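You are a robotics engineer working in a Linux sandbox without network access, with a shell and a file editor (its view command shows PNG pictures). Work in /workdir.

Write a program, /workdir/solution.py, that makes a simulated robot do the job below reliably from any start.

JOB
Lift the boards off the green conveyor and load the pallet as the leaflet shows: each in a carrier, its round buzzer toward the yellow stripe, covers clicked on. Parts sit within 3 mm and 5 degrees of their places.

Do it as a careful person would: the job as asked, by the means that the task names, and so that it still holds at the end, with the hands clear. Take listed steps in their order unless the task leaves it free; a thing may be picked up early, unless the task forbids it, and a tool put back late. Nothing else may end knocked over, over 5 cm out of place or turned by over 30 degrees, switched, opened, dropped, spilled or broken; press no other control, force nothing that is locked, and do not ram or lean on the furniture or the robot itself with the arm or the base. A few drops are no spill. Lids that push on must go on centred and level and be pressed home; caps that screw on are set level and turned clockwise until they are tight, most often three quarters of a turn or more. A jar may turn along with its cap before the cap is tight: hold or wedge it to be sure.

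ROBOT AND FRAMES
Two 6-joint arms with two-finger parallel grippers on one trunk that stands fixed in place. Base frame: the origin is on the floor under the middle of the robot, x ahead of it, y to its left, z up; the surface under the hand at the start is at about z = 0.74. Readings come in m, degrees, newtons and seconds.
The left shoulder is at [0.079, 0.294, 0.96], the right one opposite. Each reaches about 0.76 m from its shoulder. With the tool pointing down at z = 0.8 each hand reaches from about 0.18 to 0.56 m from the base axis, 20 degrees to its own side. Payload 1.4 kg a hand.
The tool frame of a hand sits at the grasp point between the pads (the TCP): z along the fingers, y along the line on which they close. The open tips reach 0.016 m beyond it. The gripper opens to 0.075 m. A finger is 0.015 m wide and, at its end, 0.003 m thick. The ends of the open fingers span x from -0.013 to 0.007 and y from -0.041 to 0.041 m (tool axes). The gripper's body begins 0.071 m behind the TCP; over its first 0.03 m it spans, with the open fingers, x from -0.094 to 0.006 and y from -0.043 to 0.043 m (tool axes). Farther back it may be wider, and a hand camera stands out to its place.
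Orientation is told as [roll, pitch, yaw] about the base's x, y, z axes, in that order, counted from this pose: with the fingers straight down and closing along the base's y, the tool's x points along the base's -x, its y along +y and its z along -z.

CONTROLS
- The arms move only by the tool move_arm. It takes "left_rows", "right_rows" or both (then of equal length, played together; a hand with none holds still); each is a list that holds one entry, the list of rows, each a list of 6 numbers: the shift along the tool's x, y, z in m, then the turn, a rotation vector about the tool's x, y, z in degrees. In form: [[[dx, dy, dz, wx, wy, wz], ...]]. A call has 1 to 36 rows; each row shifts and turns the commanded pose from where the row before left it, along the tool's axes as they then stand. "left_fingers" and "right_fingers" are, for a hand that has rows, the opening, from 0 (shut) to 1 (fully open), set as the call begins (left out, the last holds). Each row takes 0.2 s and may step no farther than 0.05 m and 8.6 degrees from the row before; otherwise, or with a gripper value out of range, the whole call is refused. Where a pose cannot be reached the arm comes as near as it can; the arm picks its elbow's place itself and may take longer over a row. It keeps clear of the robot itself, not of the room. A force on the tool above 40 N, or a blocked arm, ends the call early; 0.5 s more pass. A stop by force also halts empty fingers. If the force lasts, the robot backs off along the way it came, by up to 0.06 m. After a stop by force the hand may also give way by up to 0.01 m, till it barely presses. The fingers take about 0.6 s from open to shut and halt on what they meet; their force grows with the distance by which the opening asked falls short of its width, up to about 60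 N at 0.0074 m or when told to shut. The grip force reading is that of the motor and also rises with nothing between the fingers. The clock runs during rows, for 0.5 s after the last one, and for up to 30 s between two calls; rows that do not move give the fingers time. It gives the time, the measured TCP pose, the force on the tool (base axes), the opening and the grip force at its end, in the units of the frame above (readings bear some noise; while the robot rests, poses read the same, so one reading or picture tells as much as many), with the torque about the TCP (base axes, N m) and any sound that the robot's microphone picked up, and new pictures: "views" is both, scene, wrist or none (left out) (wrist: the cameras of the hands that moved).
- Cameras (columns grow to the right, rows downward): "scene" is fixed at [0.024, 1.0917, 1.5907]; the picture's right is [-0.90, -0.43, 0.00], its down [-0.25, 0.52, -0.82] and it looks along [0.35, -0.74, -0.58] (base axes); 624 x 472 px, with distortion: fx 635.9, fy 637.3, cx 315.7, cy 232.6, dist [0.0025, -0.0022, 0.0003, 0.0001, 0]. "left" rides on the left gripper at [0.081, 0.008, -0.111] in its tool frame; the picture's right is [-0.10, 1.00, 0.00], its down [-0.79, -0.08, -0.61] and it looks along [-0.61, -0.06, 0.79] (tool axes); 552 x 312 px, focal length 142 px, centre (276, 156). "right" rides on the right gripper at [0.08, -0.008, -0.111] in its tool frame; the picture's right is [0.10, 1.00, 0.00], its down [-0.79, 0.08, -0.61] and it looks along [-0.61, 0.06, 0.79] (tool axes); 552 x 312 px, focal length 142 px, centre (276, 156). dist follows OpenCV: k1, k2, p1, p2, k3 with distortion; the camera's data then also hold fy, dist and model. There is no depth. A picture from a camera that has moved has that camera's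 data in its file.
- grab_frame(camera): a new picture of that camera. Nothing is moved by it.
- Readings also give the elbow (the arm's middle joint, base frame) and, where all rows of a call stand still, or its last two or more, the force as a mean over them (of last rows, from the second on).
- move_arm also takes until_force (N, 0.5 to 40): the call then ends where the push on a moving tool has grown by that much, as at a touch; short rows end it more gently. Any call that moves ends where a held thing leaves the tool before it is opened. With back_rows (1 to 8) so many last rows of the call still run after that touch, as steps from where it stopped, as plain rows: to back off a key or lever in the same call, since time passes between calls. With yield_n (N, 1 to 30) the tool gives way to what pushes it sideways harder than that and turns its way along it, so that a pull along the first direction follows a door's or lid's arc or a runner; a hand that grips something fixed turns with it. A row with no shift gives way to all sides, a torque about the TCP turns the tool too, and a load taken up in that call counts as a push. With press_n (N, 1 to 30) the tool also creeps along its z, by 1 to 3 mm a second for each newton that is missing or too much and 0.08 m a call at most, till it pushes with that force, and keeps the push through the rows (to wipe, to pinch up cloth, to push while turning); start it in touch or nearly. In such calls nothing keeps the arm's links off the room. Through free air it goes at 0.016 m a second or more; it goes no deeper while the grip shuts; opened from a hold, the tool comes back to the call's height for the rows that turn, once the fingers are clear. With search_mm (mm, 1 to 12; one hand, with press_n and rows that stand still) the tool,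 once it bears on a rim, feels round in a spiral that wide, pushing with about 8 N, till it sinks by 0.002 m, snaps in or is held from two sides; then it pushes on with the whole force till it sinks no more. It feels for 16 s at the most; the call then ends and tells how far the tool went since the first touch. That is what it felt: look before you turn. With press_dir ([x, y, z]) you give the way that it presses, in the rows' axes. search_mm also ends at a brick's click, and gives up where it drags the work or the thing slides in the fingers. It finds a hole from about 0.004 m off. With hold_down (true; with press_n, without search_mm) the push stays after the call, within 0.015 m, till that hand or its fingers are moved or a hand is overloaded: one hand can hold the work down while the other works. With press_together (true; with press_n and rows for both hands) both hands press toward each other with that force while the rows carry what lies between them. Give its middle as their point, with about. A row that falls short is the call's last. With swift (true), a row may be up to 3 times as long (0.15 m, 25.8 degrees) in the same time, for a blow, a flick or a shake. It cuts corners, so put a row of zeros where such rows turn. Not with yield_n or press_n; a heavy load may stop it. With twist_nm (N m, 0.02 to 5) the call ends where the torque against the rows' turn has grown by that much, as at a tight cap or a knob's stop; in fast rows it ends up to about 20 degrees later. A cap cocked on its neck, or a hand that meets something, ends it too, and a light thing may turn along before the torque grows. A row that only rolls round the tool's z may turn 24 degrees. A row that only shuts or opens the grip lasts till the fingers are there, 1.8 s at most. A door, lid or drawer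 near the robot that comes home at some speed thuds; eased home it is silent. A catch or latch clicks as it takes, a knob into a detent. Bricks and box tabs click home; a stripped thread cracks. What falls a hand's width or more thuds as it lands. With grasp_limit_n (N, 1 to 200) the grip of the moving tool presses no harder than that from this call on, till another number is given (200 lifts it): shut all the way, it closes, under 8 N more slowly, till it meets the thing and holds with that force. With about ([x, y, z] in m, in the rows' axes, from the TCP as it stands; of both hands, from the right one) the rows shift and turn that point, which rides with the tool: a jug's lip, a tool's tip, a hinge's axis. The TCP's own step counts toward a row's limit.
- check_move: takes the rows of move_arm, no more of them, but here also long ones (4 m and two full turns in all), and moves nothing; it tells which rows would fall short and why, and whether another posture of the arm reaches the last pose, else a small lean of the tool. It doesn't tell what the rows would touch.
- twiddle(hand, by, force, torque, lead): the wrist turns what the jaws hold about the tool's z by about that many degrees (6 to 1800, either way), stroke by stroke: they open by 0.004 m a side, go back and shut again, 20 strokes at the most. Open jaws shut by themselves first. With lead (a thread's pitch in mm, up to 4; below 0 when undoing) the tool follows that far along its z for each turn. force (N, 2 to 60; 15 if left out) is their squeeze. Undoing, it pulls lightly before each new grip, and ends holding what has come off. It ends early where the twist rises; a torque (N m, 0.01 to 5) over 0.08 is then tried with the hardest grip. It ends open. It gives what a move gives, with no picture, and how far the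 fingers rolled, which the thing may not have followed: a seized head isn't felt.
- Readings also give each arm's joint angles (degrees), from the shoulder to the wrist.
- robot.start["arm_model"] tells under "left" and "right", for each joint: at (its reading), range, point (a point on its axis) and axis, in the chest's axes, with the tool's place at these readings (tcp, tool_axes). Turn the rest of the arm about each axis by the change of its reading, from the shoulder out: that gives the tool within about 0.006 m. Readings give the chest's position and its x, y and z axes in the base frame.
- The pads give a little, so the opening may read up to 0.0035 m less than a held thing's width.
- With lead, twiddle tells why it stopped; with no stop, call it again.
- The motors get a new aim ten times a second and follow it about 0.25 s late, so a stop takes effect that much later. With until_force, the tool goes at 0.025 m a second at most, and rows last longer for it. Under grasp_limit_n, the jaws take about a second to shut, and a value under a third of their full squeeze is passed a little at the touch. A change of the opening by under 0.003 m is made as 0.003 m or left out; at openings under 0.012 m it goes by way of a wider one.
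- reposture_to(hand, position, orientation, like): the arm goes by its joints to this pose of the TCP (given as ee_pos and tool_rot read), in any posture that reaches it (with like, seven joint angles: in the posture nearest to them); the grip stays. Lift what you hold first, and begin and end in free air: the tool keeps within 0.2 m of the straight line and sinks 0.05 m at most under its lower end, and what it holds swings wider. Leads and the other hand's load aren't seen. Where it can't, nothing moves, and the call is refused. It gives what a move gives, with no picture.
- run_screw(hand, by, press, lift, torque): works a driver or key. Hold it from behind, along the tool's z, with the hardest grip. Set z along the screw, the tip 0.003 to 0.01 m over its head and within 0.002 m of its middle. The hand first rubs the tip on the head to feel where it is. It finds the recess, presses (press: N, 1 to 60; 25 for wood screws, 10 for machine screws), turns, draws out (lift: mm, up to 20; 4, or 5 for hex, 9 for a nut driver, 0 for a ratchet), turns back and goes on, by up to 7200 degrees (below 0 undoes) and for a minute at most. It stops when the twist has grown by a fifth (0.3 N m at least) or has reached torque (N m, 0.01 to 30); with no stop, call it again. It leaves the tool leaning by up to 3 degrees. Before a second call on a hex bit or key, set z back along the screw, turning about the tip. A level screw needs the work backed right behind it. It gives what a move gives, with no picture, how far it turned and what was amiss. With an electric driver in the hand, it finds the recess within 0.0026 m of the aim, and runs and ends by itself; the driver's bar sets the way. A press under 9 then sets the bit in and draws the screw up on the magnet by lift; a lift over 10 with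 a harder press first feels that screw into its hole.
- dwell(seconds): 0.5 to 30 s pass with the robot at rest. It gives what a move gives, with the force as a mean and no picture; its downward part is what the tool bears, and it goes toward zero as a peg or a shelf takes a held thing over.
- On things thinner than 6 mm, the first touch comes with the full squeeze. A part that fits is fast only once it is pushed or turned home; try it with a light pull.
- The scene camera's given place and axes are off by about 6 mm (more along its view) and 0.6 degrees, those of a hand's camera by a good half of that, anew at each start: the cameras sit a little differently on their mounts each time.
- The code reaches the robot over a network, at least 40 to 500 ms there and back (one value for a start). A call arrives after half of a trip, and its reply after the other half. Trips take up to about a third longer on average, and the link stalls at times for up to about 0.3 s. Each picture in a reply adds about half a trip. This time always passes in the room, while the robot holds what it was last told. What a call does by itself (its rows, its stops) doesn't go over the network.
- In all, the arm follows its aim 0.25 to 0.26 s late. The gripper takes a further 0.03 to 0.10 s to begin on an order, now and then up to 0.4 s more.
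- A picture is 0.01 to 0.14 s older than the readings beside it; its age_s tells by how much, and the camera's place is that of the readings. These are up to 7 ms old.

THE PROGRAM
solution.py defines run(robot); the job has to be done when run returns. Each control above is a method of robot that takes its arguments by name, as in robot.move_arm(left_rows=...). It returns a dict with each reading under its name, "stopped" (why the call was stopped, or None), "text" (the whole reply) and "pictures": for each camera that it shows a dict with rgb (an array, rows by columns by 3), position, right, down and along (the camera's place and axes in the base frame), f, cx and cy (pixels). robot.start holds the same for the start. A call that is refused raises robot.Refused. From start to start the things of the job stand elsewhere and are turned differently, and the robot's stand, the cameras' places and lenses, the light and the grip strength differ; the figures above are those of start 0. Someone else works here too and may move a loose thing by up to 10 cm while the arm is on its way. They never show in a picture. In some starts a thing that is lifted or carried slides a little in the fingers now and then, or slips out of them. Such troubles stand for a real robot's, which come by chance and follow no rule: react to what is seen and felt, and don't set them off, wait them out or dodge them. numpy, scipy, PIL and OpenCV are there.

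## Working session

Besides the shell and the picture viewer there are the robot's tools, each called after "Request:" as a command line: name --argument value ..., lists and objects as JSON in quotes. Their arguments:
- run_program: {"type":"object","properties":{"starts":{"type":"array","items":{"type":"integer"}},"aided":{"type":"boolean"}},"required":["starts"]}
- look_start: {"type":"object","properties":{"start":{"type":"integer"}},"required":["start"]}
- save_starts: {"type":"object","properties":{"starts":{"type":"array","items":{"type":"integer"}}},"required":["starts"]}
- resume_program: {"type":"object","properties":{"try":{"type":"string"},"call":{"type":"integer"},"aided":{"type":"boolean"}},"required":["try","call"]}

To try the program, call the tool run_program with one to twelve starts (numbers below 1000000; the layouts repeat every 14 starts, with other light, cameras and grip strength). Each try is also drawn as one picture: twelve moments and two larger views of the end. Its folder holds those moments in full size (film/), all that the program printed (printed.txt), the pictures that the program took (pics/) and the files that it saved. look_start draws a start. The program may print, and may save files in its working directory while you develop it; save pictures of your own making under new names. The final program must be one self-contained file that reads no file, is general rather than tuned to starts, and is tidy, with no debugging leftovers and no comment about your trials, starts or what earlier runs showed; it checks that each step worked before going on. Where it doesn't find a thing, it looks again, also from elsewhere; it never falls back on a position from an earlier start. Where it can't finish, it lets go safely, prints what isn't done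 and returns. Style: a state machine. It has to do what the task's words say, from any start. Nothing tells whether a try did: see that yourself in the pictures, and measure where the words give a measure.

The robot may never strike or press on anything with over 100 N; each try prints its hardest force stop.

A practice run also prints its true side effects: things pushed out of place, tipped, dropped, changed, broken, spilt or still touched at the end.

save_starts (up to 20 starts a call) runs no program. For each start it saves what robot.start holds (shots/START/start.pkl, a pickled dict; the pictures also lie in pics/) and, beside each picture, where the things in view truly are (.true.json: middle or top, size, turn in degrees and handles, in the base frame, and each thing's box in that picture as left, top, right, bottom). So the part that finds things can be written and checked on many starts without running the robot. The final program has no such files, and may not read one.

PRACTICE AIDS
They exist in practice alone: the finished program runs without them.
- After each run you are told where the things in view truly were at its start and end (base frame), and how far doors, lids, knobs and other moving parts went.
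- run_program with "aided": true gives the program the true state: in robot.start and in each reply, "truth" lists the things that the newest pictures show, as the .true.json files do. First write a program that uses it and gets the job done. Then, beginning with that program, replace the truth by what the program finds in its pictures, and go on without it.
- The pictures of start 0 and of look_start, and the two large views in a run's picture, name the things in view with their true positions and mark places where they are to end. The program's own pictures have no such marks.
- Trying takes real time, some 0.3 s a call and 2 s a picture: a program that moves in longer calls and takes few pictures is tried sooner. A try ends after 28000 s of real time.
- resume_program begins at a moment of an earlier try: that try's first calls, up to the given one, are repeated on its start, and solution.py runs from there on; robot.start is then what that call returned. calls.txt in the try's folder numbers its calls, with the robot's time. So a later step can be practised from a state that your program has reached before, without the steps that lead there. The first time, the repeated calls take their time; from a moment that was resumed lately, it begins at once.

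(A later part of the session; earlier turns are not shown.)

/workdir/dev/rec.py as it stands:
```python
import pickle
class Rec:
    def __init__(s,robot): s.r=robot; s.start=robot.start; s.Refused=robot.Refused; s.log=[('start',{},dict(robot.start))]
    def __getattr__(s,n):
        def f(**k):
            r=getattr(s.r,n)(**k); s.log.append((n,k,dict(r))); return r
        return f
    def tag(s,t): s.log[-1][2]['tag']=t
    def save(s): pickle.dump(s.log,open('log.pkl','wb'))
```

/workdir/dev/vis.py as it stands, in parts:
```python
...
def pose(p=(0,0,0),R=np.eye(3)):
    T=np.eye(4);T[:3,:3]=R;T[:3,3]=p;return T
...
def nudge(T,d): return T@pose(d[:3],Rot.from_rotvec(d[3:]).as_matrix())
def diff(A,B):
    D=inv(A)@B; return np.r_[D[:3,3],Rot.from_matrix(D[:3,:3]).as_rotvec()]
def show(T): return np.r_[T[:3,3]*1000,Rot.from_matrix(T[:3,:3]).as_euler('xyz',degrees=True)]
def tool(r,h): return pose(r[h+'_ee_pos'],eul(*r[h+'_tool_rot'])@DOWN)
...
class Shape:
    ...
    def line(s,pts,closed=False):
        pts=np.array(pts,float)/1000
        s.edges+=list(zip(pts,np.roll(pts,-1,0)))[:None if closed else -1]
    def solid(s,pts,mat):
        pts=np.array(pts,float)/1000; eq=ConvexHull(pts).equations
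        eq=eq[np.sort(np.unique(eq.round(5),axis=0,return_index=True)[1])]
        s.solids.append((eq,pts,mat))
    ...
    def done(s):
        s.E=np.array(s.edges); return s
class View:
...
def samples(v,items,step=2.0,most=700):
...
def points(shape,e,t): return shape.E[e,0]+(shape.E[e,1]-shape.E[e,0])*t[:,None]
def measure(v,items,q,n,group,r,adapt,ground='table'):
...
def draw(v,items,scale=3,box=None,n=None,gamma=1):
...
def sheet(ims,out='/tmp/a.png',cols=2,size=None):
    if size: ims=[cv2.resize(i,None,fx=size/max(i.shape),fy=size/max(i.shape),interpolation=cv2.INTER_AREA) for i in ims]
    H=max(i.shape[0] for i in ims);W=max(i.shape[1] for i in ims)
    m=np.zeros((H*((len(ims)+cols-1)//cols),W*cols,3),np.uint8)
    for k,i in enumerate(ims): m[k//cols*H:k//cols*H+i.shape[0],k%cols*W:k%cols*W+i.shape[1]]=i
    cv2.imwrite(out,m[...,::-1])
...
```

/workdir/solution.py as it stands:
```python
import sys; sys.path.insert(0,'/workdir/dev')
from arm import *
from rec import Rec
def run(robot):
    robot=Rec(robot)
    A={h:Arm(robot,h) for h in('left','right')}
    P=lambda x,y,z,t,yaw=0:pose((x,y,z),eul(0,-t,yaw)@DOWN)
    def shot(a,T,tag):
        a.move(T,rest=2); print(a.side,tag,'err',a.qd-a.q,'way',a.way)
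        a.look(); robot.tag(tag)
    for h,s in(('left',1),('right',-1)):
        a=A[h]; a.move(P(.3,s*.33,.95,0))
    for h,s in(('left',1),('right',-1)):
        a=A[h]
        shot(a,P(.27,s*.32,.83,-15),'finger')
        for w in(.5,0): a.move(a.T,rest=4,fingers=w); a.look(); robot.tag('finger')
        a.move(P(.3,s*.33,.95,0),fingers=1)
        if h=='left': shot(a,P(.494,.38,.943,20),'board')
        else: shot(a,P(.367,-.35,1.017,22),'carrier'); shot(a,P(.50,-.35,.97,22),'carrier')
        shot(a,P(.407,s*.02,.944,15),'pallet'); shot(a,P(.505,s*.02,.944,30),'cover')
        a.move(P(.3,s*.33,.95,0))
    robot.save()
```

Request:
run_program --starts '[0,1,2,3,4,5,6]' --aided true

```text
start 0: the program ran to its end; ended at 57 s after 32 calls; force stops 0; side effects: none; picture: runs/007_start0/film.png
truly, at the start (base frame, m): board pallet middle [0.449, -0.02, 0.751], turned -91.0 degrees; aluminium board carrier middle [0.562, -0.252, 0.753], turned -84.0 degrees; aluminium board carrier middle [0.431, -0.288, 0.753], turned -82.0 degrees; aluminium board carrier middle [0.392, -0.46, 0.753], turned -100.0 degrees; green controller board middle [0.512, 0.374, 0.805], turned -87.0 degrees; blue controller board middle [0.519, 0.475, 0.805], turned -100.0 degrees; green controller board middle [0.513, 0.293, 0.805], turned -88.0 degrees; transit cover middle [0.594, 0.119, 0.758], turned -98.0 degrees; transit cover middle [0.599, 0.001, 0.758], turned -98.0 degrees; transit cover middle [0.595, -0.144, 0.758], turned -90.0 degrees
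truly, at the end (base frame, m): board pallet middle [0.449, -0.02, 0.751], turned -91.0 degrees; aluminium board carrier middle [0.562, -0.252, 0.753], turned -84.0 degrees; aluminium board carrier middle [0.431, -0.288, 0.753], turned -82.0 degrees; aluminium board carrier middle [0.392, -0.46, 0.753], turned -100.0 degrees; green controller board middle [0.512, 0.374, 0.805], turned -87.0 degrees; blue controller board middle [0.519, 0.475, 0.805], turned -100.0 degrees; green controller board middle [0.513, 0.293, 0.805], turned -88.0 degrees; transit cover middle [0.594, 0.119, 0.758], turned -98.0 degrees; transit cover middle [0.599, 0.001, 0.758], turned -98.0 degrees; transit cover middle [0.595, -0.144, 0.758], turned -90.0 degrees
left finger err [ 0.33 -0.61 -0.37  0.47  0.16  0.02] way [ 1.  1.  1. -1.  1.  1.]
left board err [-0.21 -0.32  0.03  0.02 -0.19  0.19] way [-1.  1. -1. -1. -1. -1.]
left pallet err [ 0.05  0.42 -1.06  0.23  0.12 -0.3 ] way [ 1.  1. -1.  1.  1.  1.]
left cover err [-0.23  0.21 -0.56  0.42  0.11  0.08] way [-1.  1. -1. -1.  1. -1.]
right finger err [ 0.13 -0.3  -0.14  0.04 -0.03 -0.36] way [ 1.  1.  1. -1.  1.  1.]
right carrier err [-0.19  0.46  0.04 -0.22  0.09  0.09] way [-1. -1. -1. -1. -1. -1.]
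right carrier err [ 0.3   0.08 -0.75  0.36 -0.01 -0.17] way [ 1.  1. -1.  1.  1.  1.]
right pallet err [ 0.1  -0.38  0.3  -0.43 -0.31 -0.27] way [ 1.  1. -1.  1.  1.  1.]
right cover err [-0.27 -0.49  0.92 -0.16 -0.14  0.1 ] way [-1.  1. -1. -1.  1. -1.]

start 1: the program ran to its end; ended at 50 s after 32 calls; force stops 0; side effects: none; picture: runs/007_start1/film.png
truly, at the start (base frame, m): board pallet middle [0.407, -0.01, 0.751], turned -105.0 degrees; aluminium board carrier middle [0.51, -0.251, 0.753], turned -93.0 degrees; aluminium board carrier middle [0.566, -0.355, 0.753], turned -82.0 degrees; aluminium board carrier middle [0.413, -0.387, 0.753], turned -63.0 degrees; green controller board middle [0.508, 0.367, 0.805], turned -83.0 degrees; blue controller board middle [0.519, 0.47, 0.805], turned -90.0 degrees; green controller board middle [0.513, 0.26, 0.805], turned -93.0 degrees; transit cover middle [0.6, 0.128, 0.758], turned -83.0 degrees; transit cover middle [0.604, 0.02, 0.758], turned -94.0 degrees; transit cover middle [0.602, -0.13, 0.758], turned -111.0 degrees
truly, at the end (base frame, m): board pallet middle [0.407, -0.01, 0.751], turned -105.0 degrees; aluminium board carrier middle [0.51, -0.251, 0.753], turned -93.0 degrees; aluminium board carrier middle [0.566, -0.355, 0.753], turned -82.0 degrees; aluminium board carrier middle [0.413, -0.387, 0.753], turned -63.0 degrees; green controller board middle [0.508, 0.367, 0.805], turned -83.0 degrees; blue controller board middle [0.519, 0.47, 0.805], turned -90.0 degrees; green controller board middle [0.513, 0.26, 0.805], turned -93.0 degrees; transit cover middle [0.6, 0.128, 0.758], turned -83.0 degrees; transit cover middle [0.604, 0.02, 0.758],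 turned -94.0 degrees; transit cover middle [0.602, -0.13, 0.758], turned -111.0 degrees
left finger err [-0.05 -0.71 -0.03  0.45 -0.23 -0.34] way [ 1.  1.  1. -1.  1.  1.]
left board err [-0.04 -0.75  0.9  -0.26  0.    0.34] way [-1.  1. -1. -1. -1. -1.]
left pallet err [ 0.09 -0.3   0.39 -0.56  0.05 -0.28] way [ 1.  1. -1.  1.  1.  1.]
left cover err [-0.11 -0.45  0.82 -0.62  0.37  0.27] way [-1.  1. -1. -1.  1. -1.]
right finger err [ 0.3  -0.15 -0.27 -0.07 -0.13 -0.01] way [ 1.  1.  1. -1.  1.  1.]
right carrier err [-0.43  0.38  0.36 -0.23 -0.02  0.22] way [-1. -1. -1. -1. -1. -1.]
right carrier err [ 0.13  0.17 -1.01  0.26 -0.26 -0.23] way [ 1.  1. -1.  1.  1.  1.]
right pallet err [ 0.28  0.14 -0.26 -0.58 -0.07 -0.03] way [ 1.  1. -1.  1.  1.  1.]
right cover err [-0.2  -0.19  0.31 -0.58  0.03  0.22] way [-1.  1. -1. -1.  1. -1.]

start 2: the program ran to its end; ended at 50 s after 32 calls; force stops 0; side effects: none; picture: runs/007_start2/film.png
truly, at the start (base frame, m): board pallet middle [0.417, 0.015, 0.751], turned -102.0 degrees; aluminium board carrier middle [0.531, -0.24, 0.753], turned -105.0 degrees; aluminium board carrier middle [0.485, -0.348, 0.753], turned -81.0 degrees; aluminium board carrier middle [0.628, -0.458, 0.753], turned -59.0 degrees; green controller board middle [0.521, 0.363, 0.805], turned -79.0 degrees; blue controller board middle [0.521, 0.496, 0.805], turned -96.0 degrees; green controller board middle [0.52, 0.275, 0.805], turned -93.0 degrees; transit cover middle [0.61, 0.107, 0.758], turned -112.0 degrees; transit cover middle [0.643, -0.017, 0.758], turned -86.0 degrees; transit cover middle [0.646, -0.122, 0.758], turned -101.0 degrees
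truly, at the end (base frame, m): board pallet middle [0.417, 0.015, 0.751], turned -102.0 degrees; aluminium board carrier middle [0.531, -0.24, 0.753], turned -105.0 degrees; aluminium board carrier middle [0.485, -0.348, 0.753], turned -81.0 degrees; aluminium board carrier middle [0.628, -0.458, 0.753], turned -59.0 degrees; green controller board middle [0.521, 0.363, 0.805], turned -79.0 degrees; blue controller board middle [0.521, 0.496, 0.805], turned -96.0 degrees; green controller board middle [0.52, 0.275, 0.805], turned -93.0 degrees; transit cover middle [0.61, 0.107, 0.758], turned -112.0 degrees; transit cover middle [0.643, -0.017, 0.758], turned -86.0 degrees; transit cover middle [0.646, -0.122, 0.758], turned -101.0 degrees
left finger err [ 0.19 -0.27 -0.27  0.15 -0.17 -0.21] way [ 1.  1.  1. -1.  1.  1.]
left board err [ 0.07 -0.05 -0.42  0.    0.31  0.56] way [-1.  1. -1. -1. -1. -1.]
left pallet err [ 0.06 -0.38  0.73 -0.82  0.06 -0.21] way [ 1.  1. -1.  1.  1.  1.]
left cover err [-0.13 -0.15  0.58 -0.15  0.05  0.22] way [-1.  1. -1. -1.  1. -1.]
right finger err [ 0.04 -0.61 -0.22  0.33  0.06  0.03] way [ 1.  1.  1. -1.  1.  1.]
right carrier err [-0.09  0.35  0.09  0.06  0.06  0.16] way [-1. -1. -1. -1. -1. -1.]
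right carrier err [ 0.09 -0.26 -0.13 -0.51 -0.07 -0.15] way [ 1.  1. -1.  1.  1.  1.]
right pallet err [ 0.18 -0.13  0.18 -0.61  0.11  0.08] way [ 1.  1. -1.  1.  1.  1.]
right cover err [ 0.23 -0.01 -0.38  0.13  0.17  0.3 ] way [-1.  1. -1. -1.  1. -1.]

start 3: the program ran to its end; ended at 54 s after 32 calls; force stops 0; side effects: none; picture: runs/007_start3/film.png
truly, at the start (base frame, m): board pallet middle [0.408, 0.0, 0.751], turned -85.0 degrees; aluminium board carrier middle [0.461, -0.255, 0.753], turned -88.0 degrees; aluminium board carrier middle [0.529, -0.347, 0.753], turned -82.0 degrees; aluminium board carrier middle [0.387, -0.392, 0.753], turned -57.0 degrees; green controller board middle [0.523, 0.368, 0.805], turned -85.0 degrees; blue controller board middle [0.522, 0.512, 0.805], turned -97.0 degrees; green controller board middle [0.534, 0.274, 0.805], turned -93.0 degrees; transit cover middle [0.596, 0.157, 0.758], turned -96.0 degrees; transit cover middle [0.612, 0.016, 0.758], turned -66.0 degrees; transit cover middle [0.584, -0.118, 0.758], turned -105.0 degrees
truly, at the end (base frame, m): board pallet middle [0.408, 0.0, 0.751], turned -85.0 degrees; aluminium board carrier middle [0.461, -0.255, 0.753], turned -88.0 degrees; aluminium board carrier middle [0.529, -0.347, 0.753], turned -82.0 degrees; aluminium board carrier middle [0.387, -0.392, 0.753], turned -57.0 degrees; green controller board middle [0.523, 0.368, 0.805], turned -85.0 degrees; blue controller board middle [0.522, 0.512, 0.805], turned -97.0 degrees; green controller board middle [0.534, 0.274, 0.805], turned -93.0 degrees; transit cover middle [0.596, 0.157, 0.758], turned -96.0 degrees; transit cover middle [0.612, 0.016,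 0.758], turned -66.0 degrees; transit cover middle [0.584, -0.118, 0.758], turned -105.0 degrees
left finger err [ 0.11 -0.58  0.    0.38 -0.04  0.1 ] way [ 1.  1.  1. -1.  1.  1.]
left board err [-0.07 -0.5   0.13 -0.16  0.12  0.06] way [-1.  1. -1. -1. -1. -1.]
left pallet err [ 0.19  0.39 -0.93  0.21  0.06  0.13] way [ 1.  1. -1.  1.  1.  1.]
left cover err [ 0.09 -0.13  0.09 -0.18  0.24 -0.07] way [-1.  1. -1. -1.  1. -1.]
right finger err [-0.28 -0.2  -0.24  0.25 -0.14 -0.66] way [ 1.  1.  1. -1.  1.  1.]
right carrier err [-0.07  0.6  -0.19  0.09  0.07  0.18] way [-1. -1. -1. -1. -1. -1.]
right carrier err [-0.02 -0.16 -0.36 -0.06 -0.25 -0.18] way [ 1.  1. -1.  1.  1.  1.]
right pallet err [ 0.02 -0.27 -0.03 -0.33 -0.14 -0.08] way [ 1.  1. -1.  1.  1.  1.]
right cover err [-0.05 -0.23  0.62 -0.49 -0.15  0.19] way [-1.  1. -1. -1.  1. -1.]

start 4: the program ran to its end; ended at 46 s after 32 calls; force stops 0; side effects: none; picture: runs/007_start4/film.png
truly, at the start (base frame, m): board pallet middle [0.413, -0.017, 0.751], turned -93.0 degrees; aluminium board carrier middle [0.535, -0.24, 0.753], turned -94.0 degrees; aluminium board carrier middle [0.541, -0.344, 0.753], turned -91.0 degrees; aluminium board carrier middle [0.433, -0.464, 0.753], turned -94.0 degrees; green controller board middle [0.521, 0.369, 0.805], turned -80.0 degrees; blue controller board middle [0.517, 0.493, 0.805], turned -105.0 degrees; green controller board middle [0.511, 0.28, 0.805], turned -91.0 degrees; transit cover middle [0.59, 0.092, 0.758], turned -80.0 degrees; transit cover middle [0.6, -0.013, 0.758], turned -92.0 degrees; transit cover middle [0.568, -0.113, 0.758], turned -83.0 degrees
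truly, at the end (base frame, m): board pallet middle [0.413, -0.017, 0.751], turned -93.0 degrees; aluminium board carrier middle [0.535, -0.24, 0.753], turned -94.0 degrees; aluminium board carrier middle [0.541, -0.344, 0.753], turned -91.0 degrees; aluminium board carrier middle [0.433, -0.464, 0.753], turned -94.0 degrees; green controller board middle [0.521, 0.369, 0.805], turned -80.0 degrees; blue controller board middle [0.517, 0.493, 0.805], turned -105.0 degrees; green controller board middle [0.511, 0.28, 0.805], turned -91.0 degrees; transit cover middle [0.59, 0.092, 0.758], turned -80.0 degrees; transit cover middle [0.6, -0.013, 0.758], turned -92.0 degrees; transit cover middle [0.568, -0.113, 0.758], turned -83.0 degrees
left finger err [ 0.07 -0.66  0.05  0.32 -0.08 -0.13] way [ 1.  1.  1. -1.  1.  1.]
left board err [ 0.    0.07 -0.75  0.49 -0.03  0.01] way [-1.  1. -1. -1. -1. -1.]
left pallet err [ 0.17  0.38 -0.67 -0.1  -0.16  0.1 ] way [ 1.  1. -1.  1.  1.  1.]
left cover err [ 0.1   0.31 -0.38  0.55  0.19  0.48] way [-1.  1. -1. -1.  1. -1.]
right finger err [ 0.3  -0.46  0.15 -0.2  -0.01 -0.1 ] way [ 1.  1.  1. -1.  1.  1.]
right carrier err [ 0.1   0.28 -0.08  0.05  0.3   0.35] way [-1. -1. -1. -1. -1. -1.]
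right carrier err [-0.05  0.18 -0.88  0.11 -0.12 -0.12] way [ 1.  1. -1.  1.  1.  1.]
right pallet err [-0.03 -0.52  0.76 -0.54  0.1  -0.08] way [ 1.  1. -1.  1.  1.  1.]
right cover err [-0.01 -1.02  1.94 -0.97 -0.09 -0.2 ] way [-1.  1. -1. -1.  1. -1.]

start 5: the program ran to its end; ended at 50 s after 32 calls; force stops 0; side effects: none; picture: runs/007_start5/film.png
truly, at the start (base frame, m): board pallet middle [0.461, -0.018, 0.751], turned -89.0 degrees; aluminium board carrier middle [0.459, -0.244, 0.753], turned -102.0 degrees; aluminium board carrier middle [0.532, -0.345, 0.753], turned -92.0 degrees; aluminium board carrier middle [0.46, -0.465, 0.753], turned -104.0 degrees; green controller board middle [0.521, 0.364, 0.805], turned -84.0 degrees; blue controller board middle [0.516, 0.486, 0.805], turned -99.0 degrees; green controller board middle [0.512, 0.26, 0.805], turned -90.0 degrees; transit cover middle [0.61, 0.121, 0.758], turned -98.0 degrees; transit cover middle [0.61, 0.012, 0.758], turned -105.0 degrees; transit cover middle [0.609, -0.146, 0.758], turned -95.0 degrees
truly, at the end (base frame, m): board pallet middle [0.461, -0.018, 0.751], turned -89.0 degrees; aluminium board carrier middle [0.459, -0.244, 0.753], turned -102.0 degrees; aluminium board carrier middle [0.532, -0.345, 0.753], turned -92.0 degrees; aluminium board carrier middle [0.46, -0.465, 0.753], turned -104.0 degrees; green controller board middle [0.521, 0.364, 0.805], turned -84.0 degrees; blue controller board middle [0.516, 0.486, 0.805], turned -99.0 degrees; green controller board middle [0.512, 0.26, 0.805], turned -90.0 degrees; transit cover middle [0.61, 0.121, 0.758], turned -98.0 degrees; transit cover middle [0.61, 0.012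, 0.758], turned -105.0 degrees; transit cover middle [0.609, -0.146, 0.758], turned -95.0 degrees
left finger err [-0.03 -0.33 -0.05  0.18  0.02 -0.13] way [ 1.  1.  1. -1.  1.  1.]
left board err [-0.11 -0.2  -0.19  0.13 -0.22  0.1 ] way [-1.  1. -1. -1. -1. -1.]
left pallet err [ 0.09  0.1  -0.56  0.09  0.03 -0.06] way [ 1.  1. -1.  1.  1.  1.]
left cover err [-0.01  0.05 -0.05  0.21 -0.06  0.14] way [-1.  1. -1. -1.  1. -1.]
right finger err [ 0.21 -0.64  0.12  0.21 -0.05  0.1 ] way [ 1.  1.  1. -1.  1.  1.]
right carrier err [-0.09  0.47  0.22 -0.29  0.03 -0.11] way [-1. -1. -1. -1. -1. -1.]
right carrier err [ 0.02  0.05 -0.85  0.14 -0.34 -0.14] way [ 1.  1. -1.  1.  1.  1.]
right pallet err [-0.04 -0.1  -0.12 -0.5  -0.09 -0.16] way [ 1.  1. -1.  1.  1.  1.]
right cover err [ 0.13 -0.29  0.36 -0.17  0.24  0.26] way [-1.  1. -1. -1.  1. -1.]

start 6: the program ran to its end; ended at 60 s after 32 calls; force stops 0; side effects: none; picture: runs/007_start6/film.png
truly, at the start (base frame, m): board pallet middle [0.434, 0.032, 0.751], turned -100.0 degrees; aluminium board carrier middle [0.591, -0.227, 0.753], turned -60.0 degrees; aluminium board carrier middle [0.429, -0.233, 0.753], turned -89.0 degrees; aluminium board carrier middle [0.428, -0.343, 0.753], turned -126.0 degrees; green controller board middle [0.51, 0.369, 0.805], turned -81.0 degrees; blue controller board middle [0.512, 0.489, 0.805], turned -96.0 degrees; green controller board middle [0.522, 0.284, 0.805], turned -91.0 degrees; transit cover middle [0.601, 0.092, 0.758], turned -81.0 degrees; transit cover middle [0.608, -0.006, 0.758], turned -89.0 degrees; transit cover middle [0.611, -0.106, 0.758], turned -89.0 degrees
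truly, at the end (base frame, m): board pallet middle [0.434, 0.032, 0.751], turned -100.0 degrees; aluminium board carrier middle [0.591, -0.227, 0.753], turned -60.0 degrees; aluminium board carrier middle [0.429, -0.233, 0.753], turned -89.0 degrees; aluminium board carrier middle [0.428, -0.343, 0.753], turned -126.0 degrees; green controller board middle [0.51, 0.369, 0.805], turned -81.0 degrees; blue controller board middle [0.512, 0.489, 0.805], turned -96.0 degrees; green controller board middle [0.522, 0.284, 0.805], turned -91.0 degrees; transit cover middle [0.601, 0.092, 0.758], turned -81.0 degrees; transit cover middle [0.608, -0.006, 0.758], turned -89.0 degrees; transit cover middle [0.611, -0.106, 0.758], turned -89.0 degrees
left finger err [ 0.02 -0.78  0.68 -0.2  -0.07 -0.17] way [ 1.  1.  1. -1.  1.  1.]
left board err [-0.06 -0.37  0.08 -0.04  0.13  0.25] way [-1.  1. -1. -1. -1. -1.]
left pallet err [ 0.07 -0.22  0.04 -0.35 -0.01 -0.21] way [ 1.  1. -1.  1.  1.  1.]
left cover err [-0.17 -0.43  0.59 -0.58 -0.09  0.08] way [-1.  1. -1. -1.  1. -1.]
right finger err [ 0.15 -0.45 -0.23  0.29 -0.14  0.04] way [ 1.  1.  1. -1.  1.  1.]
right carrier err [-0.15  0.79 -0.1   0.04 -0.07  0.46] way [-1. -1. -1. -1. -1. -1.]
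right carrier err [ 0.17 -0.25 -0.12 -0.44 -0.03 -0.08] way [ 1.  1. -1.  1.  1.  1.]
right pallet err [-0.01 -0.01 -0.35  0.06  0.1  -0.05] way [ 1.  1. -1.  1.  1.  1.]
right cover err [ 0.13 -0.03 -0.01  0.35  0.3   0.46] way [-1.  1. -1. -1.  1. -1.]
```

```bash
cd /workdir; sed -i "s/; print(a.side,tag,'err',a.qd-a.q,'way',a.way)//" solution.py; cd dev; cat > t14.py <<'E'
from shapes0 import *
log=pickle.load(open('../runs/007_start2/log.pkl','rb'))
ims=[list(r['pictures'].values())[0]['rgb'] for n,k,r in log if r.get('tag')]
sheet([ims[i] for i in (0,2,3,4,5,9,10,11,12)],cols=3)
E
python3 t14.py
```

```text
(no output)
```

Request:
run_program --starts '[7,8,9,10,11,12,13]' --aided true

```text
start 7: the program ran to its end; ended at 53 s after 32 calls; force stops 0; side effects: none; picture: runs/008_start7/film.png
truly, at the start (base frame, m): board pallet middle [0.423, 0.015, 0.751], turned -103.0 degrees; aluminium board carrier middle [0.421, -0.238, 0.753], turned -75.0 degrees; aluminium board carrier middle [0.567, -0.356, 0.753], turned -97.0 degrees; aluminium board carrier middle [0.411, -0.457, 0.753], turned -105.0 degrees; green controller board middle [0.52, 0.37, 0.805], turned -84.0 degrees; blue controller board middle [0.516, 0.473, 0.805], turned -102.0 degrees; green controller board middle [0.529, 0.277, 0.805], turned -93.0 degrees; transit cover middle [0.619, 0.103, 0.758], turned -66.0 degrees; transit cover middle [0.613, -0.006, 0.758], turned -92.0 degrees; transit cover middle [0.61, -0.159, 0.758], turned -57.0 degrees
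truly, at the end (base frame, m): board pallet middle [0.423, 0.015, 0.751], turned -103.0 degrees; aluminium board carrier middle [0.421, -0.238, 0.753], turned -75.0 degrees; aluminium board carrier middle [0.567, -0.356, 0.753], turned -97.0 degrees; aluminium board carrier middle [0.411, -0.457, 0.753], turned -105.0 degrees; green controller board middle [0.52, 0.37, 0.805], turned -84.0 degrees; blue controller board middle [0.516, 0.473, 0.805], turned -102.0 degrees; green controller board middle [0.529, 0.277, 0.805], turned -93.0 degrees; transit cover middle [0.619, 0.103, 0.758], turned -66.0 degrees; transit cover middle [0.613, -0.006, 0.758], turned -92.0 degrees; transit cover middle [0.61, -0.159, 0.758], turned -57.0 degrees

start 8: the program ran to its end; ended at 56 s after 32 calls; force stops 0; side effects: none; picture: runs/008_start8/film.png
truly, at the start (base frame, m): board pallet middle [0.43, 0.021, 0.751], turned -105.0 degrees; aluminium board carrier middle [0.485, -0.241, 0.753], turned -90.0 degrees; aluminium board carrier middle [0.52, -0.344, 0.753], turned -104.0 degrees; aluminium board carrier middle [0.482, -0.489, 0.753], turned -119.0 degrees; green controller board middle [0.521, 0.366, 0.805], turned -80.0 degrees; blue controller board middle [0.514, 0.476, 0.805], turned -89.0 degrees; green controller board middle [0.52, 0.275, 0.805], turned -93.0 degrees; transit cover middle [0.61, 0.095, 0.758], turned -90.0 degrees; transit cover middle [0.61, -0.007, 0.758], turned -89.0 degrees; transit cover middle [0.608, -0.114, 0.758], turned -87.0 degrees
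truly, at the end (base frame, m): board pallet middle [0.43, 0.021, 0.751], turned -105.0 degrees; aluminium board carrier middle [0.485, -0.241, 0.753], turned -90.0 degrees; aluminium board carrier middle [0.52, -0.344, 0.753], turned -104.0 degrees; aluminium board carrier middle [0.482, -0.489, 0.753], turned -119.0 degrees; green controller board middle [0.521, 0.366, 0.805], turned -80.0 degrees; blue controller board middle [0.514, 0.476, 0.805], turned -89.0 degrees; green controller board middle [0.52, 0.275, 0.805], turned -93.0 degrees; transit cover middle [0.61, 0.095, 0.758], turned -90.0 degrees; transit cover middle [0.61, -0.007, 0.758], turned -89.0 degrees; transit cover middle [0.608, -0.114, 0.758], turned -87.0 degrees

start 9: the program ran to its end; ended at 50 s after 32 calls; force stops 0; side effects: none; picture: runs/008_start9/film.png
truly, at the start (base frame, m): board pallet middle [0.429, 0.019, 0.751], turned -78.0 degrees; aluminium board carrier middle [0.591, -0.249, 0.753], turned -94.0 degrees; aluminium board carrier middle [0.457, -0.223, 0.753], turned -100.0 degrees; aluminium board carrier middle [0.408, -0.391, 0.753], turned -64.0 degrees; green controller board middle [0.528, 0.363, 0.805], turned -86.0 degrees; blue controller board middle [0.515, 0.449, 0.805], turned -88.0 degrees; green controller board middle [0.508, 0.277, 0.805], turned -95.0 degrees; transit cover middle [0.61, 0.142, 0.758], turned -108.0 degrees; transit cover middle [0.638, -0.005, 0.758], turned -96.0 degrees; transit cover middle [0.6, -0.1, 0.758], turned -89.0 degrees
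truly, at the end (base frame, m): board pallet middle [0.429, 0.019, 0.751], turned -78.0 degrees; aluminium board carrier middle [0.591, -0.249, 0.753], turned -94.0 degrees; aluminium board carrier middle [0.457, -0.223, 0.753], turned -100.0 degrees; aluminium board carrier middle [0.408, -0.391, 0.753], turned -64.0 degrees; green controller board middle [0.528, 0.363, 0.805], turned -86.0 degrees; blue controller board middle [0.515, 0.449, 0.805], turned -88.0 degrees; green controller board middle [0.508, 0.277, 0.805], turned -95.0 degrees; transit cover middle [0.61, 0.142, 0.758], turned -108.0 degrees; transit cover middle [0.638, -0.005, 0.758], turned -96.0 degrees; transit cover middle [0.6, -0.1, 0.758], turned -89.0 degrees

start 10: the program ran to its end; ended at 49 s after 32 calls; force stops 0; side effects: none; picture: runs/008_start10/film.png
truly, at the start (base frame, m): board pallet middle [0.422, 0.036, 0.751], turned -80.0 degrees; aluminium board carrier middle [0.524, -0.238, 0.753], turned -122.0 degrees; aluminium board carrier middle [0.381, -0.244, 0.753], turned -72.0 degrees; aluminium board carrier middle [0.525, -0.352, 0.753], turned -78.0 degrees; green controller board middle [0.52, 0.37, 0.805], turned -84.0 degrees; blue controller board middle [0.525, 0.484, 0.805], turned -93.0 degrees; green controller board middle [0.52, 0.275, 0.805], turned -93.0 degrees; transit cover middle [0.589, 0.097, 0.758], turned -96.0 degrees; transit cover middle [0.608, -0.006, 0.758], turned -89.0 degrees; transit cover middle [0.609, -0.1, 0.758], turned -95.0 degrees
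truly, at the end (base frame, m): board pallet middle [0.422, 0.036, 0.751], turned -80.0 degrees; aluminium board carrier middle [0.524, -0.238, 0.753], turned -122.0 degrees; aluminium board carrier middle [0.381, -0.244, 0.753], turned -72.0 degrees; aluminium board carrier middle [0.525, -0.352, 0.753], turned -78.0 degrees; green controller board middle [0.52, 0.37, 0.805], turned -84.0 degrees; blue controller board middle [0.525, 0.484, 0.805], turned -93.0 degrees; green controller board middle [0.52, 0.275, 0.805], turned -93.0 degrees; transit cover middle [0.589, 0.097, 0.758], turned -96.0 degrees; transit cover middle [0.608, -0.006, 0.758], turned -89.0 degrees; transit cover middle [0.609, -0.1, 0.758], turned -95.0 degrees

start 11: the program ran to its end; ended at 47 s after 32 calls; force stops 0; side effects: none; picture: runs/008_start11/film.png
truly, at the start (base frame, m): board pallet middle [0.429, 0.033, 0.751], turned -95.0 degrees; aluminium board carrier middle [0.408, -0.236, 0.753], turned -126.0 degrees; aluminium board carrier middle [0.581, -0.288, 0.753], turned -59.0 degrees; aluminium board carrier middle [0.426, -0.491, 0.753], turned -77.0 degrees; green controller board middle [0.529, 0.367, 0.805], turned -89.0 degrees; blue controller board middle [0.52, 0.496, 0.805], turned -103.0 degrees; green controller board middle [0.52, 0.275, 0.805], turned -93.0 degrees; transit cover middle [0.604, 0.131, 0.758], turned -90.0 degrees; transit cover middle [0.613, -0.018, 0.758], turned -84.0 degrees; transit cover middle [0.591, -0.119, 0.758], turned -96.0 degrees
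truly, at the end (base frame, m): board pallet middle [0.429, 0.033, 0.751], turned -95.0 degrees; aluminium board carrier middle [0.408, -0.236, 0.753], turned -126.0 degrees; aluminium board carrier middle [0.581, -0.288, 0.753], turned -59.0 degrees; aluminium board carrier middle [0.426, -0.491, 0.753], turned -77.0 degrees; green controller board middle [0.529, 0.367, 0.805], turned -89.0 degrees; blue controller board middle [0.52, 0.496, 0.805], turned -103.0 degrees; green controller board middle [0.52, 0.275, 0.805], turned -93.0 degrees; transit cover middle [0.604, 0.131, 0.758], turned -90.0 degrees; transit cover middle [0.613, -0.018, 0.758], turned -84.0 degrees; transit cover middle [0.591, -0.119, 0.758], turned -96.0 degrees

start 12: the program ran to its end; ended at 51 s after 32 calls; force stops 0; side effects: none; picture: runs/008_start12/film.png
truly, at the start (base frame, m): board pallet middle [0.431, -0.02, 0.751], turned -99.0 degrees; aluminium board carrier middle [0.603, -0.227, 0.753], turned -89.0 degrees; aluminium board carrier middle [0.421, -0.3, 0.753], turned -69.0 degrees; aluminium board carrier middle [0.593, -0.372, 0.753], turned -100.0 degrees; green controller board middle [0.53, 0.369, 0.805], turned -82.0 degrees; blue controller board middle [0.52, 0.465, 0.805], turned -97.0 degrees; green controller board middle [0.508, 0.28, 0.805], turned -91.0 degrees; transit cover middle [0.598, 0.113, 0.758], turned -96.0 degrees; transit cover middle [0.61, -0.017, 0.758], turned -89.0 degrees; transit cover middle [0.597, -0.12, 0.758], turned -89.0 degrees
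truly, at the end (base frame, m): board pallet middle [0.431, -0.02, 0.751], turned -99.0 degrees; aluminium board carrier middle [0.603, -0.227, 0.753], turned -89.0 degrees; aluminium board carrier middle [0.421, -0.3, 0.753], turned -69.0 degrees; aluminium board carrier middle [0.593, -0.372, 0.753], turned -100.0 degrees; green controller board middle [0.53, 0.369, 0.805], turned -82.0 degrees; blue controller board middle [0.52, 0.465, 0.805], turned -97.0 degrees; green controller board middle [0.508, 0.28, 0.805], turned -91.0 degrees; transit cover middle [0.598, 0.113, 0.758], turned -96.0 degrees; transit cover middle [0.61, -0.017, 0.758], turned -89.0 degrees; transit cover middle [0.597, -0.12, 0.758], turned -89.0 degrees

start 13: the program ran to its end; ended at 48 s after 32 calls; force stops 0; side effects: none; picture: runs/008_start13/film.png
truly, at the start (base frame, m): board pallet middle [0.411, 0.021, 0.751], turned -106.0 degrees; aluminium board carrier middle [0.58, -0.237, 0.753], turned -109.0 degrees; aluminium board carrier middle [0.4, -0.284, 0.753], turned -122.0 degrees; aluminium board carrier middle [0.467, -0.445, 0.753], turned -55.0 degrees; green controller board middle [0.512, 0.369, 0.805], turned -81.0 degrees; blue controller board middle [0.529, 0.496, 0.805], turned -97.0 degrees; green controller board middle [0.52, 0.275, 0.805], turned -93.0 degrees; transit cover middle [0.608, 0.154, 0.758], turned -93.0 degrees; transit cover middle [0.595, 0.038, 0.758], turned -83.0 degrees; transit cover middle [0.603, -0.076, 0.758], turned -97.0 degrees
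truly, at the end (base frame, m): board pallet middle [0.411, 0.021, 0.751], turned -106.0 degrees; aluminium board carrier middle [0.58, -0.237, 0.753], turned -109.0 degrees; aluminium board carrier middle [0.4, -0.284, 0.753], turned -122.0 degrees; aluminium board carrier middle [0.467, -0.445, 0.753], turned -55.0 degrees; green controller board middle [0.512, 0.369, 0.805], turned -81.0 degrees; blue controller board middle [0.529, 0.496, 0.805], turned -97.0 degrees; green controller board middle [0.52, 0.275, 0.805], turned -93.0 degrees; transit cover middle [0.608, 0.154, 0.758], turned -93.0 degrees; transit cover middle [0.595, 0.038, 0.758], turned -83.0 degrees; transit cover middle [0.603, -0.076, 0.758], turned -97.0 degrees
```

View /tmp/a.png

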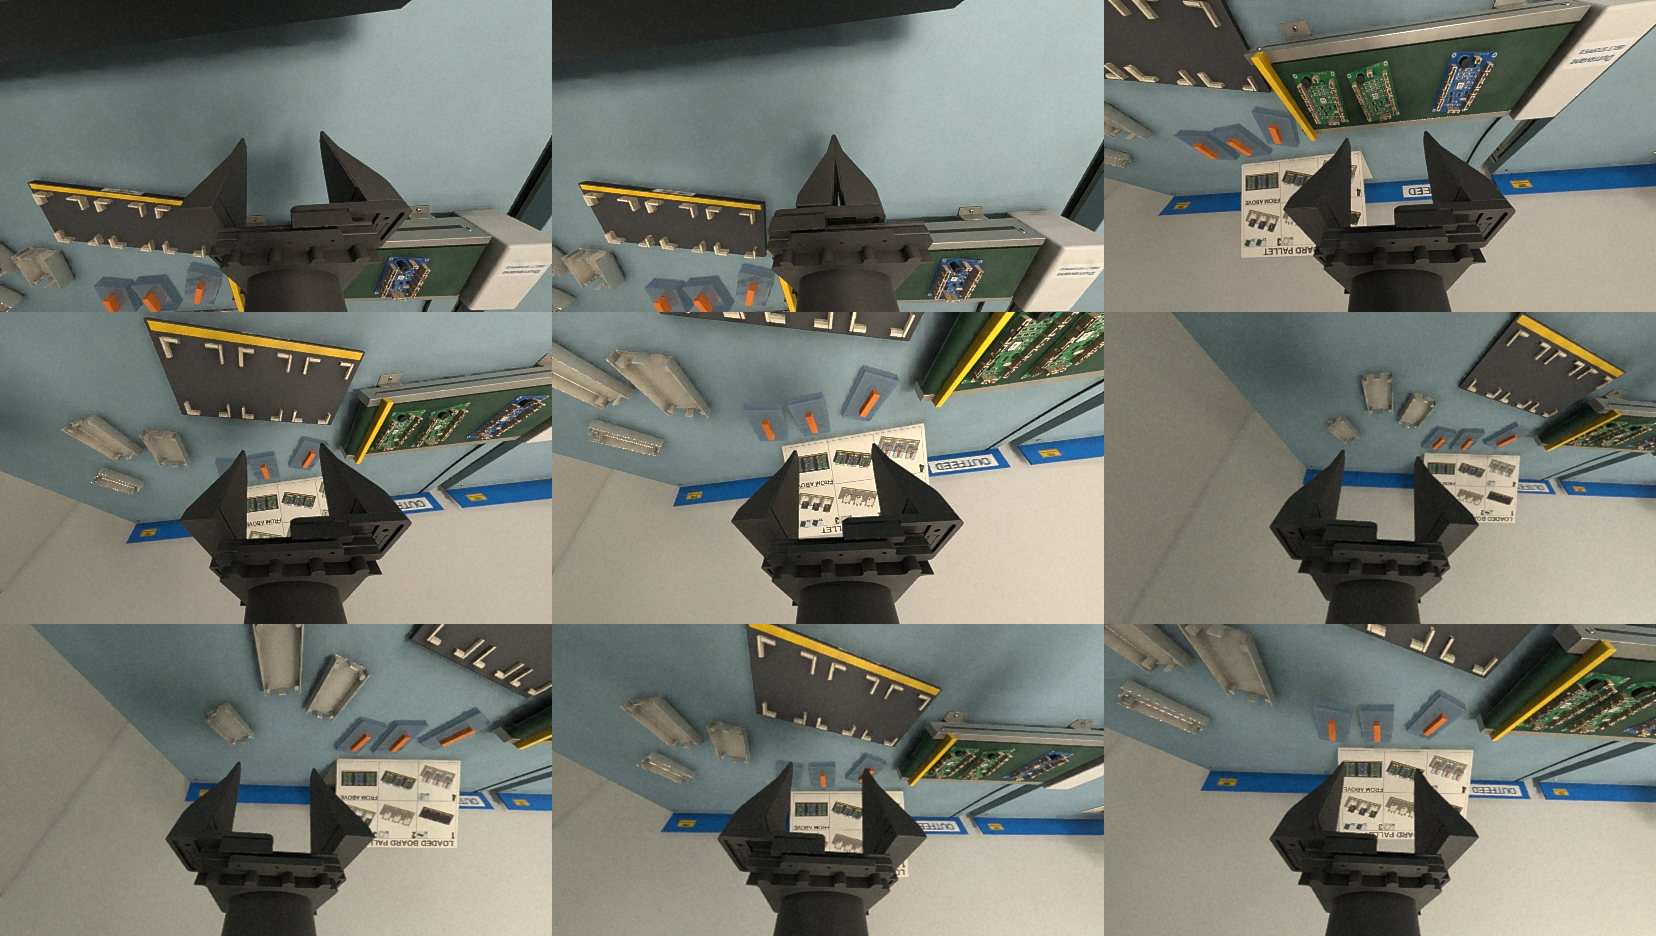

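```bash
cd /workdir/dev; cat > t15.py <<'E'
from shapes0 import *
import glob
def load(s): return pickle.load(open(glob.glob(f'../runs/00[78]_start{s}/log.pkl')[0],'rb'))
if __name__=='__main__':
    log=load(5)
    rs=[r for n,k,r in log if r.get('tag')=='finger']
    ims=[]
    for r in (rs[0],rs[1],rs[3]):
        p=list(r['pictures'].values())[0]; im=p['rgb'][120:240,130:430]
        im=cv2.resize((255*np.clip(im/140.,0,1)**.7).astype(np.uint8),None,fx=4,fy=4,interpolation=cv2.INTER_CUBIC)
        ims.append(im)
    sheet(ims,cols=1)
    print([(r['left_gripper_width'],r['right_gripper_width']) for r in rs])
E
python3 t15.py
```

```text
Traceback (most recent call last):
  File "/workdir/dev/t15.py", line 13, in <module>
    print([(r['left_gripper_width'],r['right_gripper_width']) for r in rs])
            ~^^^^^^^^^^^^^^^^^^^^^^
KeyError: 'left_gripper_width'
```

View /tmp/a.png

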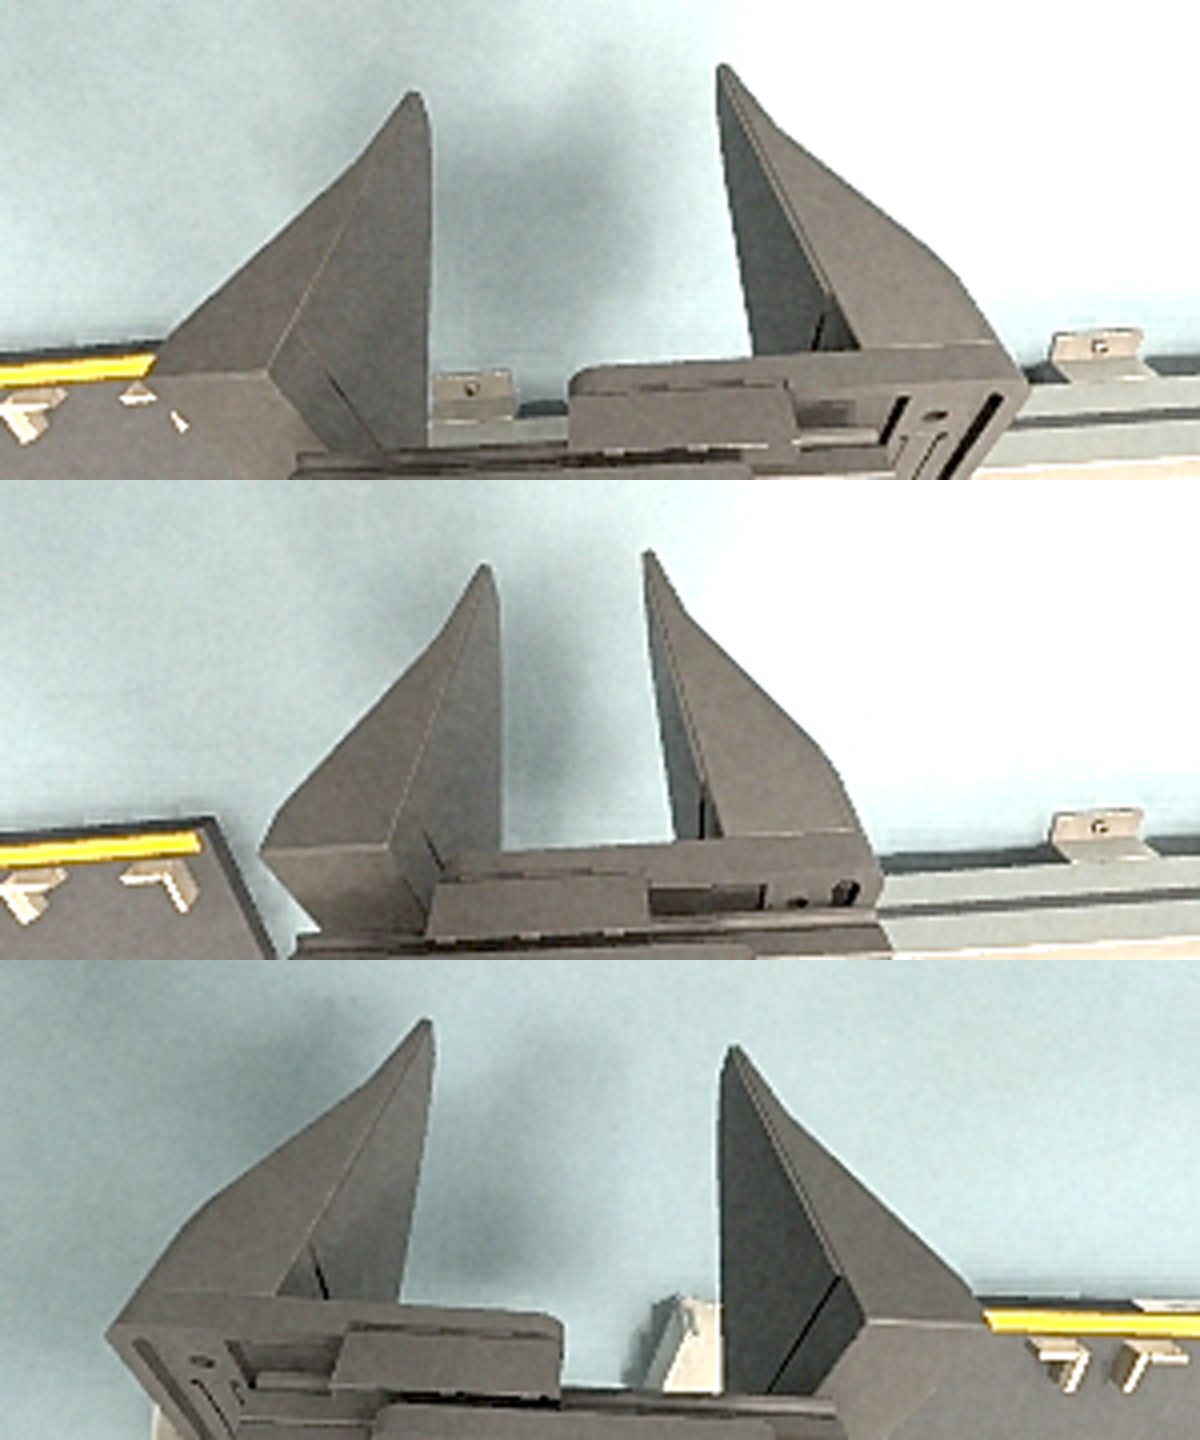

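```bash
cd /workdir/dev; cat > t16.py <<'E'
from t15 import *
from scipy.optimize import least_squares
log=load(5); idx=[i for i,(n,k,r) in enumerate(log) if r.get('tag')=='finger']
v=View(log[idx[0]][2]['pictures']['left']); M=inv(tool(log[idx[0]-1][2],'left'))@v.T; print(show(M),log[idx[1]-1][2]['left_gripper_width'],log[idx[0]][2].keys())
w=[75.1,log[idx[1]-1][2]['left_gripper_width']*1000]
pts={'tip':[(413,92),(722,64),(486,85),(649,70)],'sh':[(430,125),(717,95),(499,115),(645,97)],'knee':[(358,163),(775,125),(440,160),(686,132)],'bend':[None,(950,265),(273,337),(820,268)],'nearbase':[(268,372),(860,348),(388,367),(722,356)],'outbase':[None,(1003,343),(260,372),(858,351)],'far':[(429,360),(752,345),(501,365),(677,355)]}
def res(x):
    o=[];T=inv(pose(x[:3]/1000)@M)
    for i,(k,q) in enumerate(pts.items()):
        p=x[3+3*i:6+3*i]
        for j,(s,ww) in enumerate(((-1,w[0]),(1,w[0]),(-1,w[1]),(1,w[1]))):
            if q[j]: o+=list(v.px(ap(T,np.array([p[0],s*(ww/2+p[1]),p[2]])/1000))-(np.array(q[j])/4+[130-.375,120-.375]))
    return np.r_[o,(x[5]-16),x[3]-2]
f=least_squares(res,np.r_[0,0,0,np.tile([0,0,-10.],len(pts))]); print(f.x[:3],dict(zip(pts,f.x[3:].reshape(-1,3))),np.abs(f.fun).max())
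E
python3 t16.py
```

```text
[  80.35    8.19 -109.67  -37.72   -0.05   95.52] 0.038 dict_keys(['stopped', 'text', 'taken', 'truth', 'pictures', 'tag'])
[-2.94  3.88 -0.43] {'tip': array([ 2.  ,  2.29, 16.  ]), 'sh': array([-9.06,  1.46, 18.39]), 'knee': array([  2.62,   7.87, -12.96]), 'bend': array([ 13.  ,  18.62, -60.72]), 'nearbase': array([  1.44,   6.11, -63.35]), 'outbase': array([  4.39,  23.79, -65.55]), 'far': array([-56.44,   4.31, -26.88])} 5.884531079540835
```

```bash
cd /workdir/dev; cat > t17.py <<'E'
from t15 import *
FG=dict(x0=2.,x1=-3.,t0=2.,xs=-11.,zs=12.,xf=-60.,zf=-28.,xk=2.5,yk=6.5,zk=-10.,xb=4.,yb=23.,zb=-56.,yi=0.,zt=16.)
def fingers(g,w):
    g=type('G',(),g); s=Shape()
    for b in(-1,1):
        f=lambda P:[(x,b*(w/2+y),z) for x,y,z in P]
        tip=[(g.x0,g.yi,g.zt),(g.x0,g.t0,g.zt)];k=[(g.xk,g.yi,g.zk),(g.xk,g.yk,g.zk)]
        s.line(f([(g.xf,g.yi,g.zf),(g.xs,g.yi,g.zs),(g.x1,g.yi,g.zt)]+tip+[k[1],(g.xb,g.yb,g.zb)]))
        s.solid(f(tip+k+[(g.x1,g.yi,g.zt),(g.xs,g.yi,g.zs),(g.xf,g.yi,g.zf)]),'finger')
        s.solid(f(k+[(g.xf,g.yi+.01,g.zf),(g.xb,g.yb,g.zb),(g.xb,g.yi,g.zb)]),'finger')
    return s.done()
if __name__=='__main__':
  G=[]
  for s in range(14):
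    log=load(s); idx=[i for i,(n,k,r) in enumerate(log) if r.get('tag')=='finger']
    for h,ii in(('left',idx[:2]),('right',idx[3:5])):
        vs=[View(log[i][2]['pictures'][h]) for i in ii]; ws=[log[i-1][2][h+'_gripper_width']*1000 for i in ii]; ws[0]=75
        for v in vs: v.mask[192:]=1
        M=pose(np.array([80.45,8.05,-110.])/1000,eul(-37.79,0,95.58)) if h=='left' else pose(np.array([80.45,-8.1,-111.])/1000,eul(-37.79,0,84.38))
        G.append([vs,ws,inv(M),inv(M),s,h])
  g=dict(FG); free=[k for k in g if k not in('yi','zt')]; sig=np.array([.0035]*3+[.006]*3)
  for r in(8,6,4,3,2,2,1.5,1.5,1.5,1.5,1.5,1.5,1.5,1.5):
    m=len(free);N=m+6*len(G);H=np.zeros((N,N));b=np.zeros(N);Q=[]
    for i,(vs,ws,T,T0,s,h) in enumerate(G):
        for v,w_ in zip(vs,ws):
            sh=fingers(g,w_); its=[(sh,T)]; e,t,n,grp=samples(v,its,1.5,1500); P=points(sh,e,t); q=v.px(ap(T,P))
            res,w,want=measure(v,its,q,n,grp,r,0 if r>3 else (3. if r>2 else .3)); f0=(q*n).sum(1); J=np.zeros((len(e),N))
            if r<8:
              for k,name in enumerate(free): J[:,k]=((v.px(ap(T,points(fingers({**g,name:g[name]+.01},w_),e,t)))*n).sum(1)-f0)/.01
            J[:,m+6*i:m+6*i+6]=jac(v,T,P,n); W=w/(1+(res/(.5*r))**2)**2*2
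            H+=J.T@(J*W[:,None]); b+=J.T@(W*res); Q.append(np.sqrt((W*res**2).sum()/W.sum()))
        # prior in the camera frame
        Ad=np.zeros((6,6));R=T[:3,:3];p=T[:3,3];Ad[:3,:3]=Ad[3:,3:]=R;Ad[:3,3:]=np.cross(p,R.T).T
        I=Ad.T@np.diag(1/sig**2)@Ad; sl=slice(m+6*i,m+6*i+6); H[sl,sl]+=I; b[sl]+=I@diff(T,T0)
    H[:m,:m]+=np.eye(m)/5**2; b[:m]+=np.array([FG[k]-g[k] for k in free])/25
    x=np.linalg.solve(H,b)
    for k,name in enumerate(free): g[name]+=x[k]
    for i,o in enumerate(G): o[2]=nudge(o[2],x[m+6*i:m+6*i+6])
  print({k:round(x,1) for k,x in g.items()},np.round(Q,2))
  D=np.array([np.r_[(inv(o[2])[:3,3]-inv(o[3])[:3,3])*1000,show(o[3]@inv(o[2]))[3:]] for o in G]); print(D[0::2].mean(0),D[1::2].mean(0),D.std(0)); print(D[[6,7,24,25]])
  sheet([draw(o[0][j],[(fingers(g,o[1][j]),o[2])],4,(170,120,390,210),gamma=.7) for o in (G[10],G[7],G[20]) for j in(0,1)])
  pickle.dump({(o[4],o[5]):inv(o[2]) for o in G},open('mounts.pkl','wb'))
E
time python3 t17.py
```

```text
{'x0': np.float64(6.5), 'x1': np.float64(-4.3), 't0': np.float64(2.6), 'xs': np.float64(-16.6), 'zs': np.float64(2.7), 'xf': np.float64(-41.7), 'zf': np.float64(-39.0), 'xk': np.float64(6.2), 'yk': np.float64(7.5), 'zk': np.float64(-10.2), 'xb': np.float64(6.5), 'yb': np.float64(25.7), 'zb': np.float64(-54.9), 'yi': 0.0, 'zt': 16.0} [0.16 0.17 0.12 0.14 0.15 0.18 0.13 0.18 0.13 0.17 0.14 0.19 0.16 0.17 0.16 0.16 0.12 0.18 0.15 0.22 0.15 0.17 0.13 0.17 0.15 0.17 0.12 0.14 0.16 0.16 0.16 0.19 0.15 0.17 0.12 0.17 0.16 0.18 0.13
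 0.16 0.17 0.2  0.12 0.2  0.15 0.17 0.13 0.19 0.13 0.18 0.14 0.17 0.12 0.17 0.15 0.17]
[-0.68  0.42  1.72 -0.06 -0.25 -0.06] [-0.09  0.7   1.52  0.08 -0.04 -0.04] [2.51 2.59 3.06 0.15 0.15 0.19]
[[ 1.54  0.66  4.54  0.16 -0.21  0.11]
 [ 2.02 -4.18  3.5   0.05 -0.09  0.19]
 [-3.34 -4.33  8.6  -0.24 -0.38 -0.51]
 [-3.84  0.59  3.2   0.02 -0.12 -0.35]]
real	0m6.960s
user	0m13.469s
sys	0m0.156s
```

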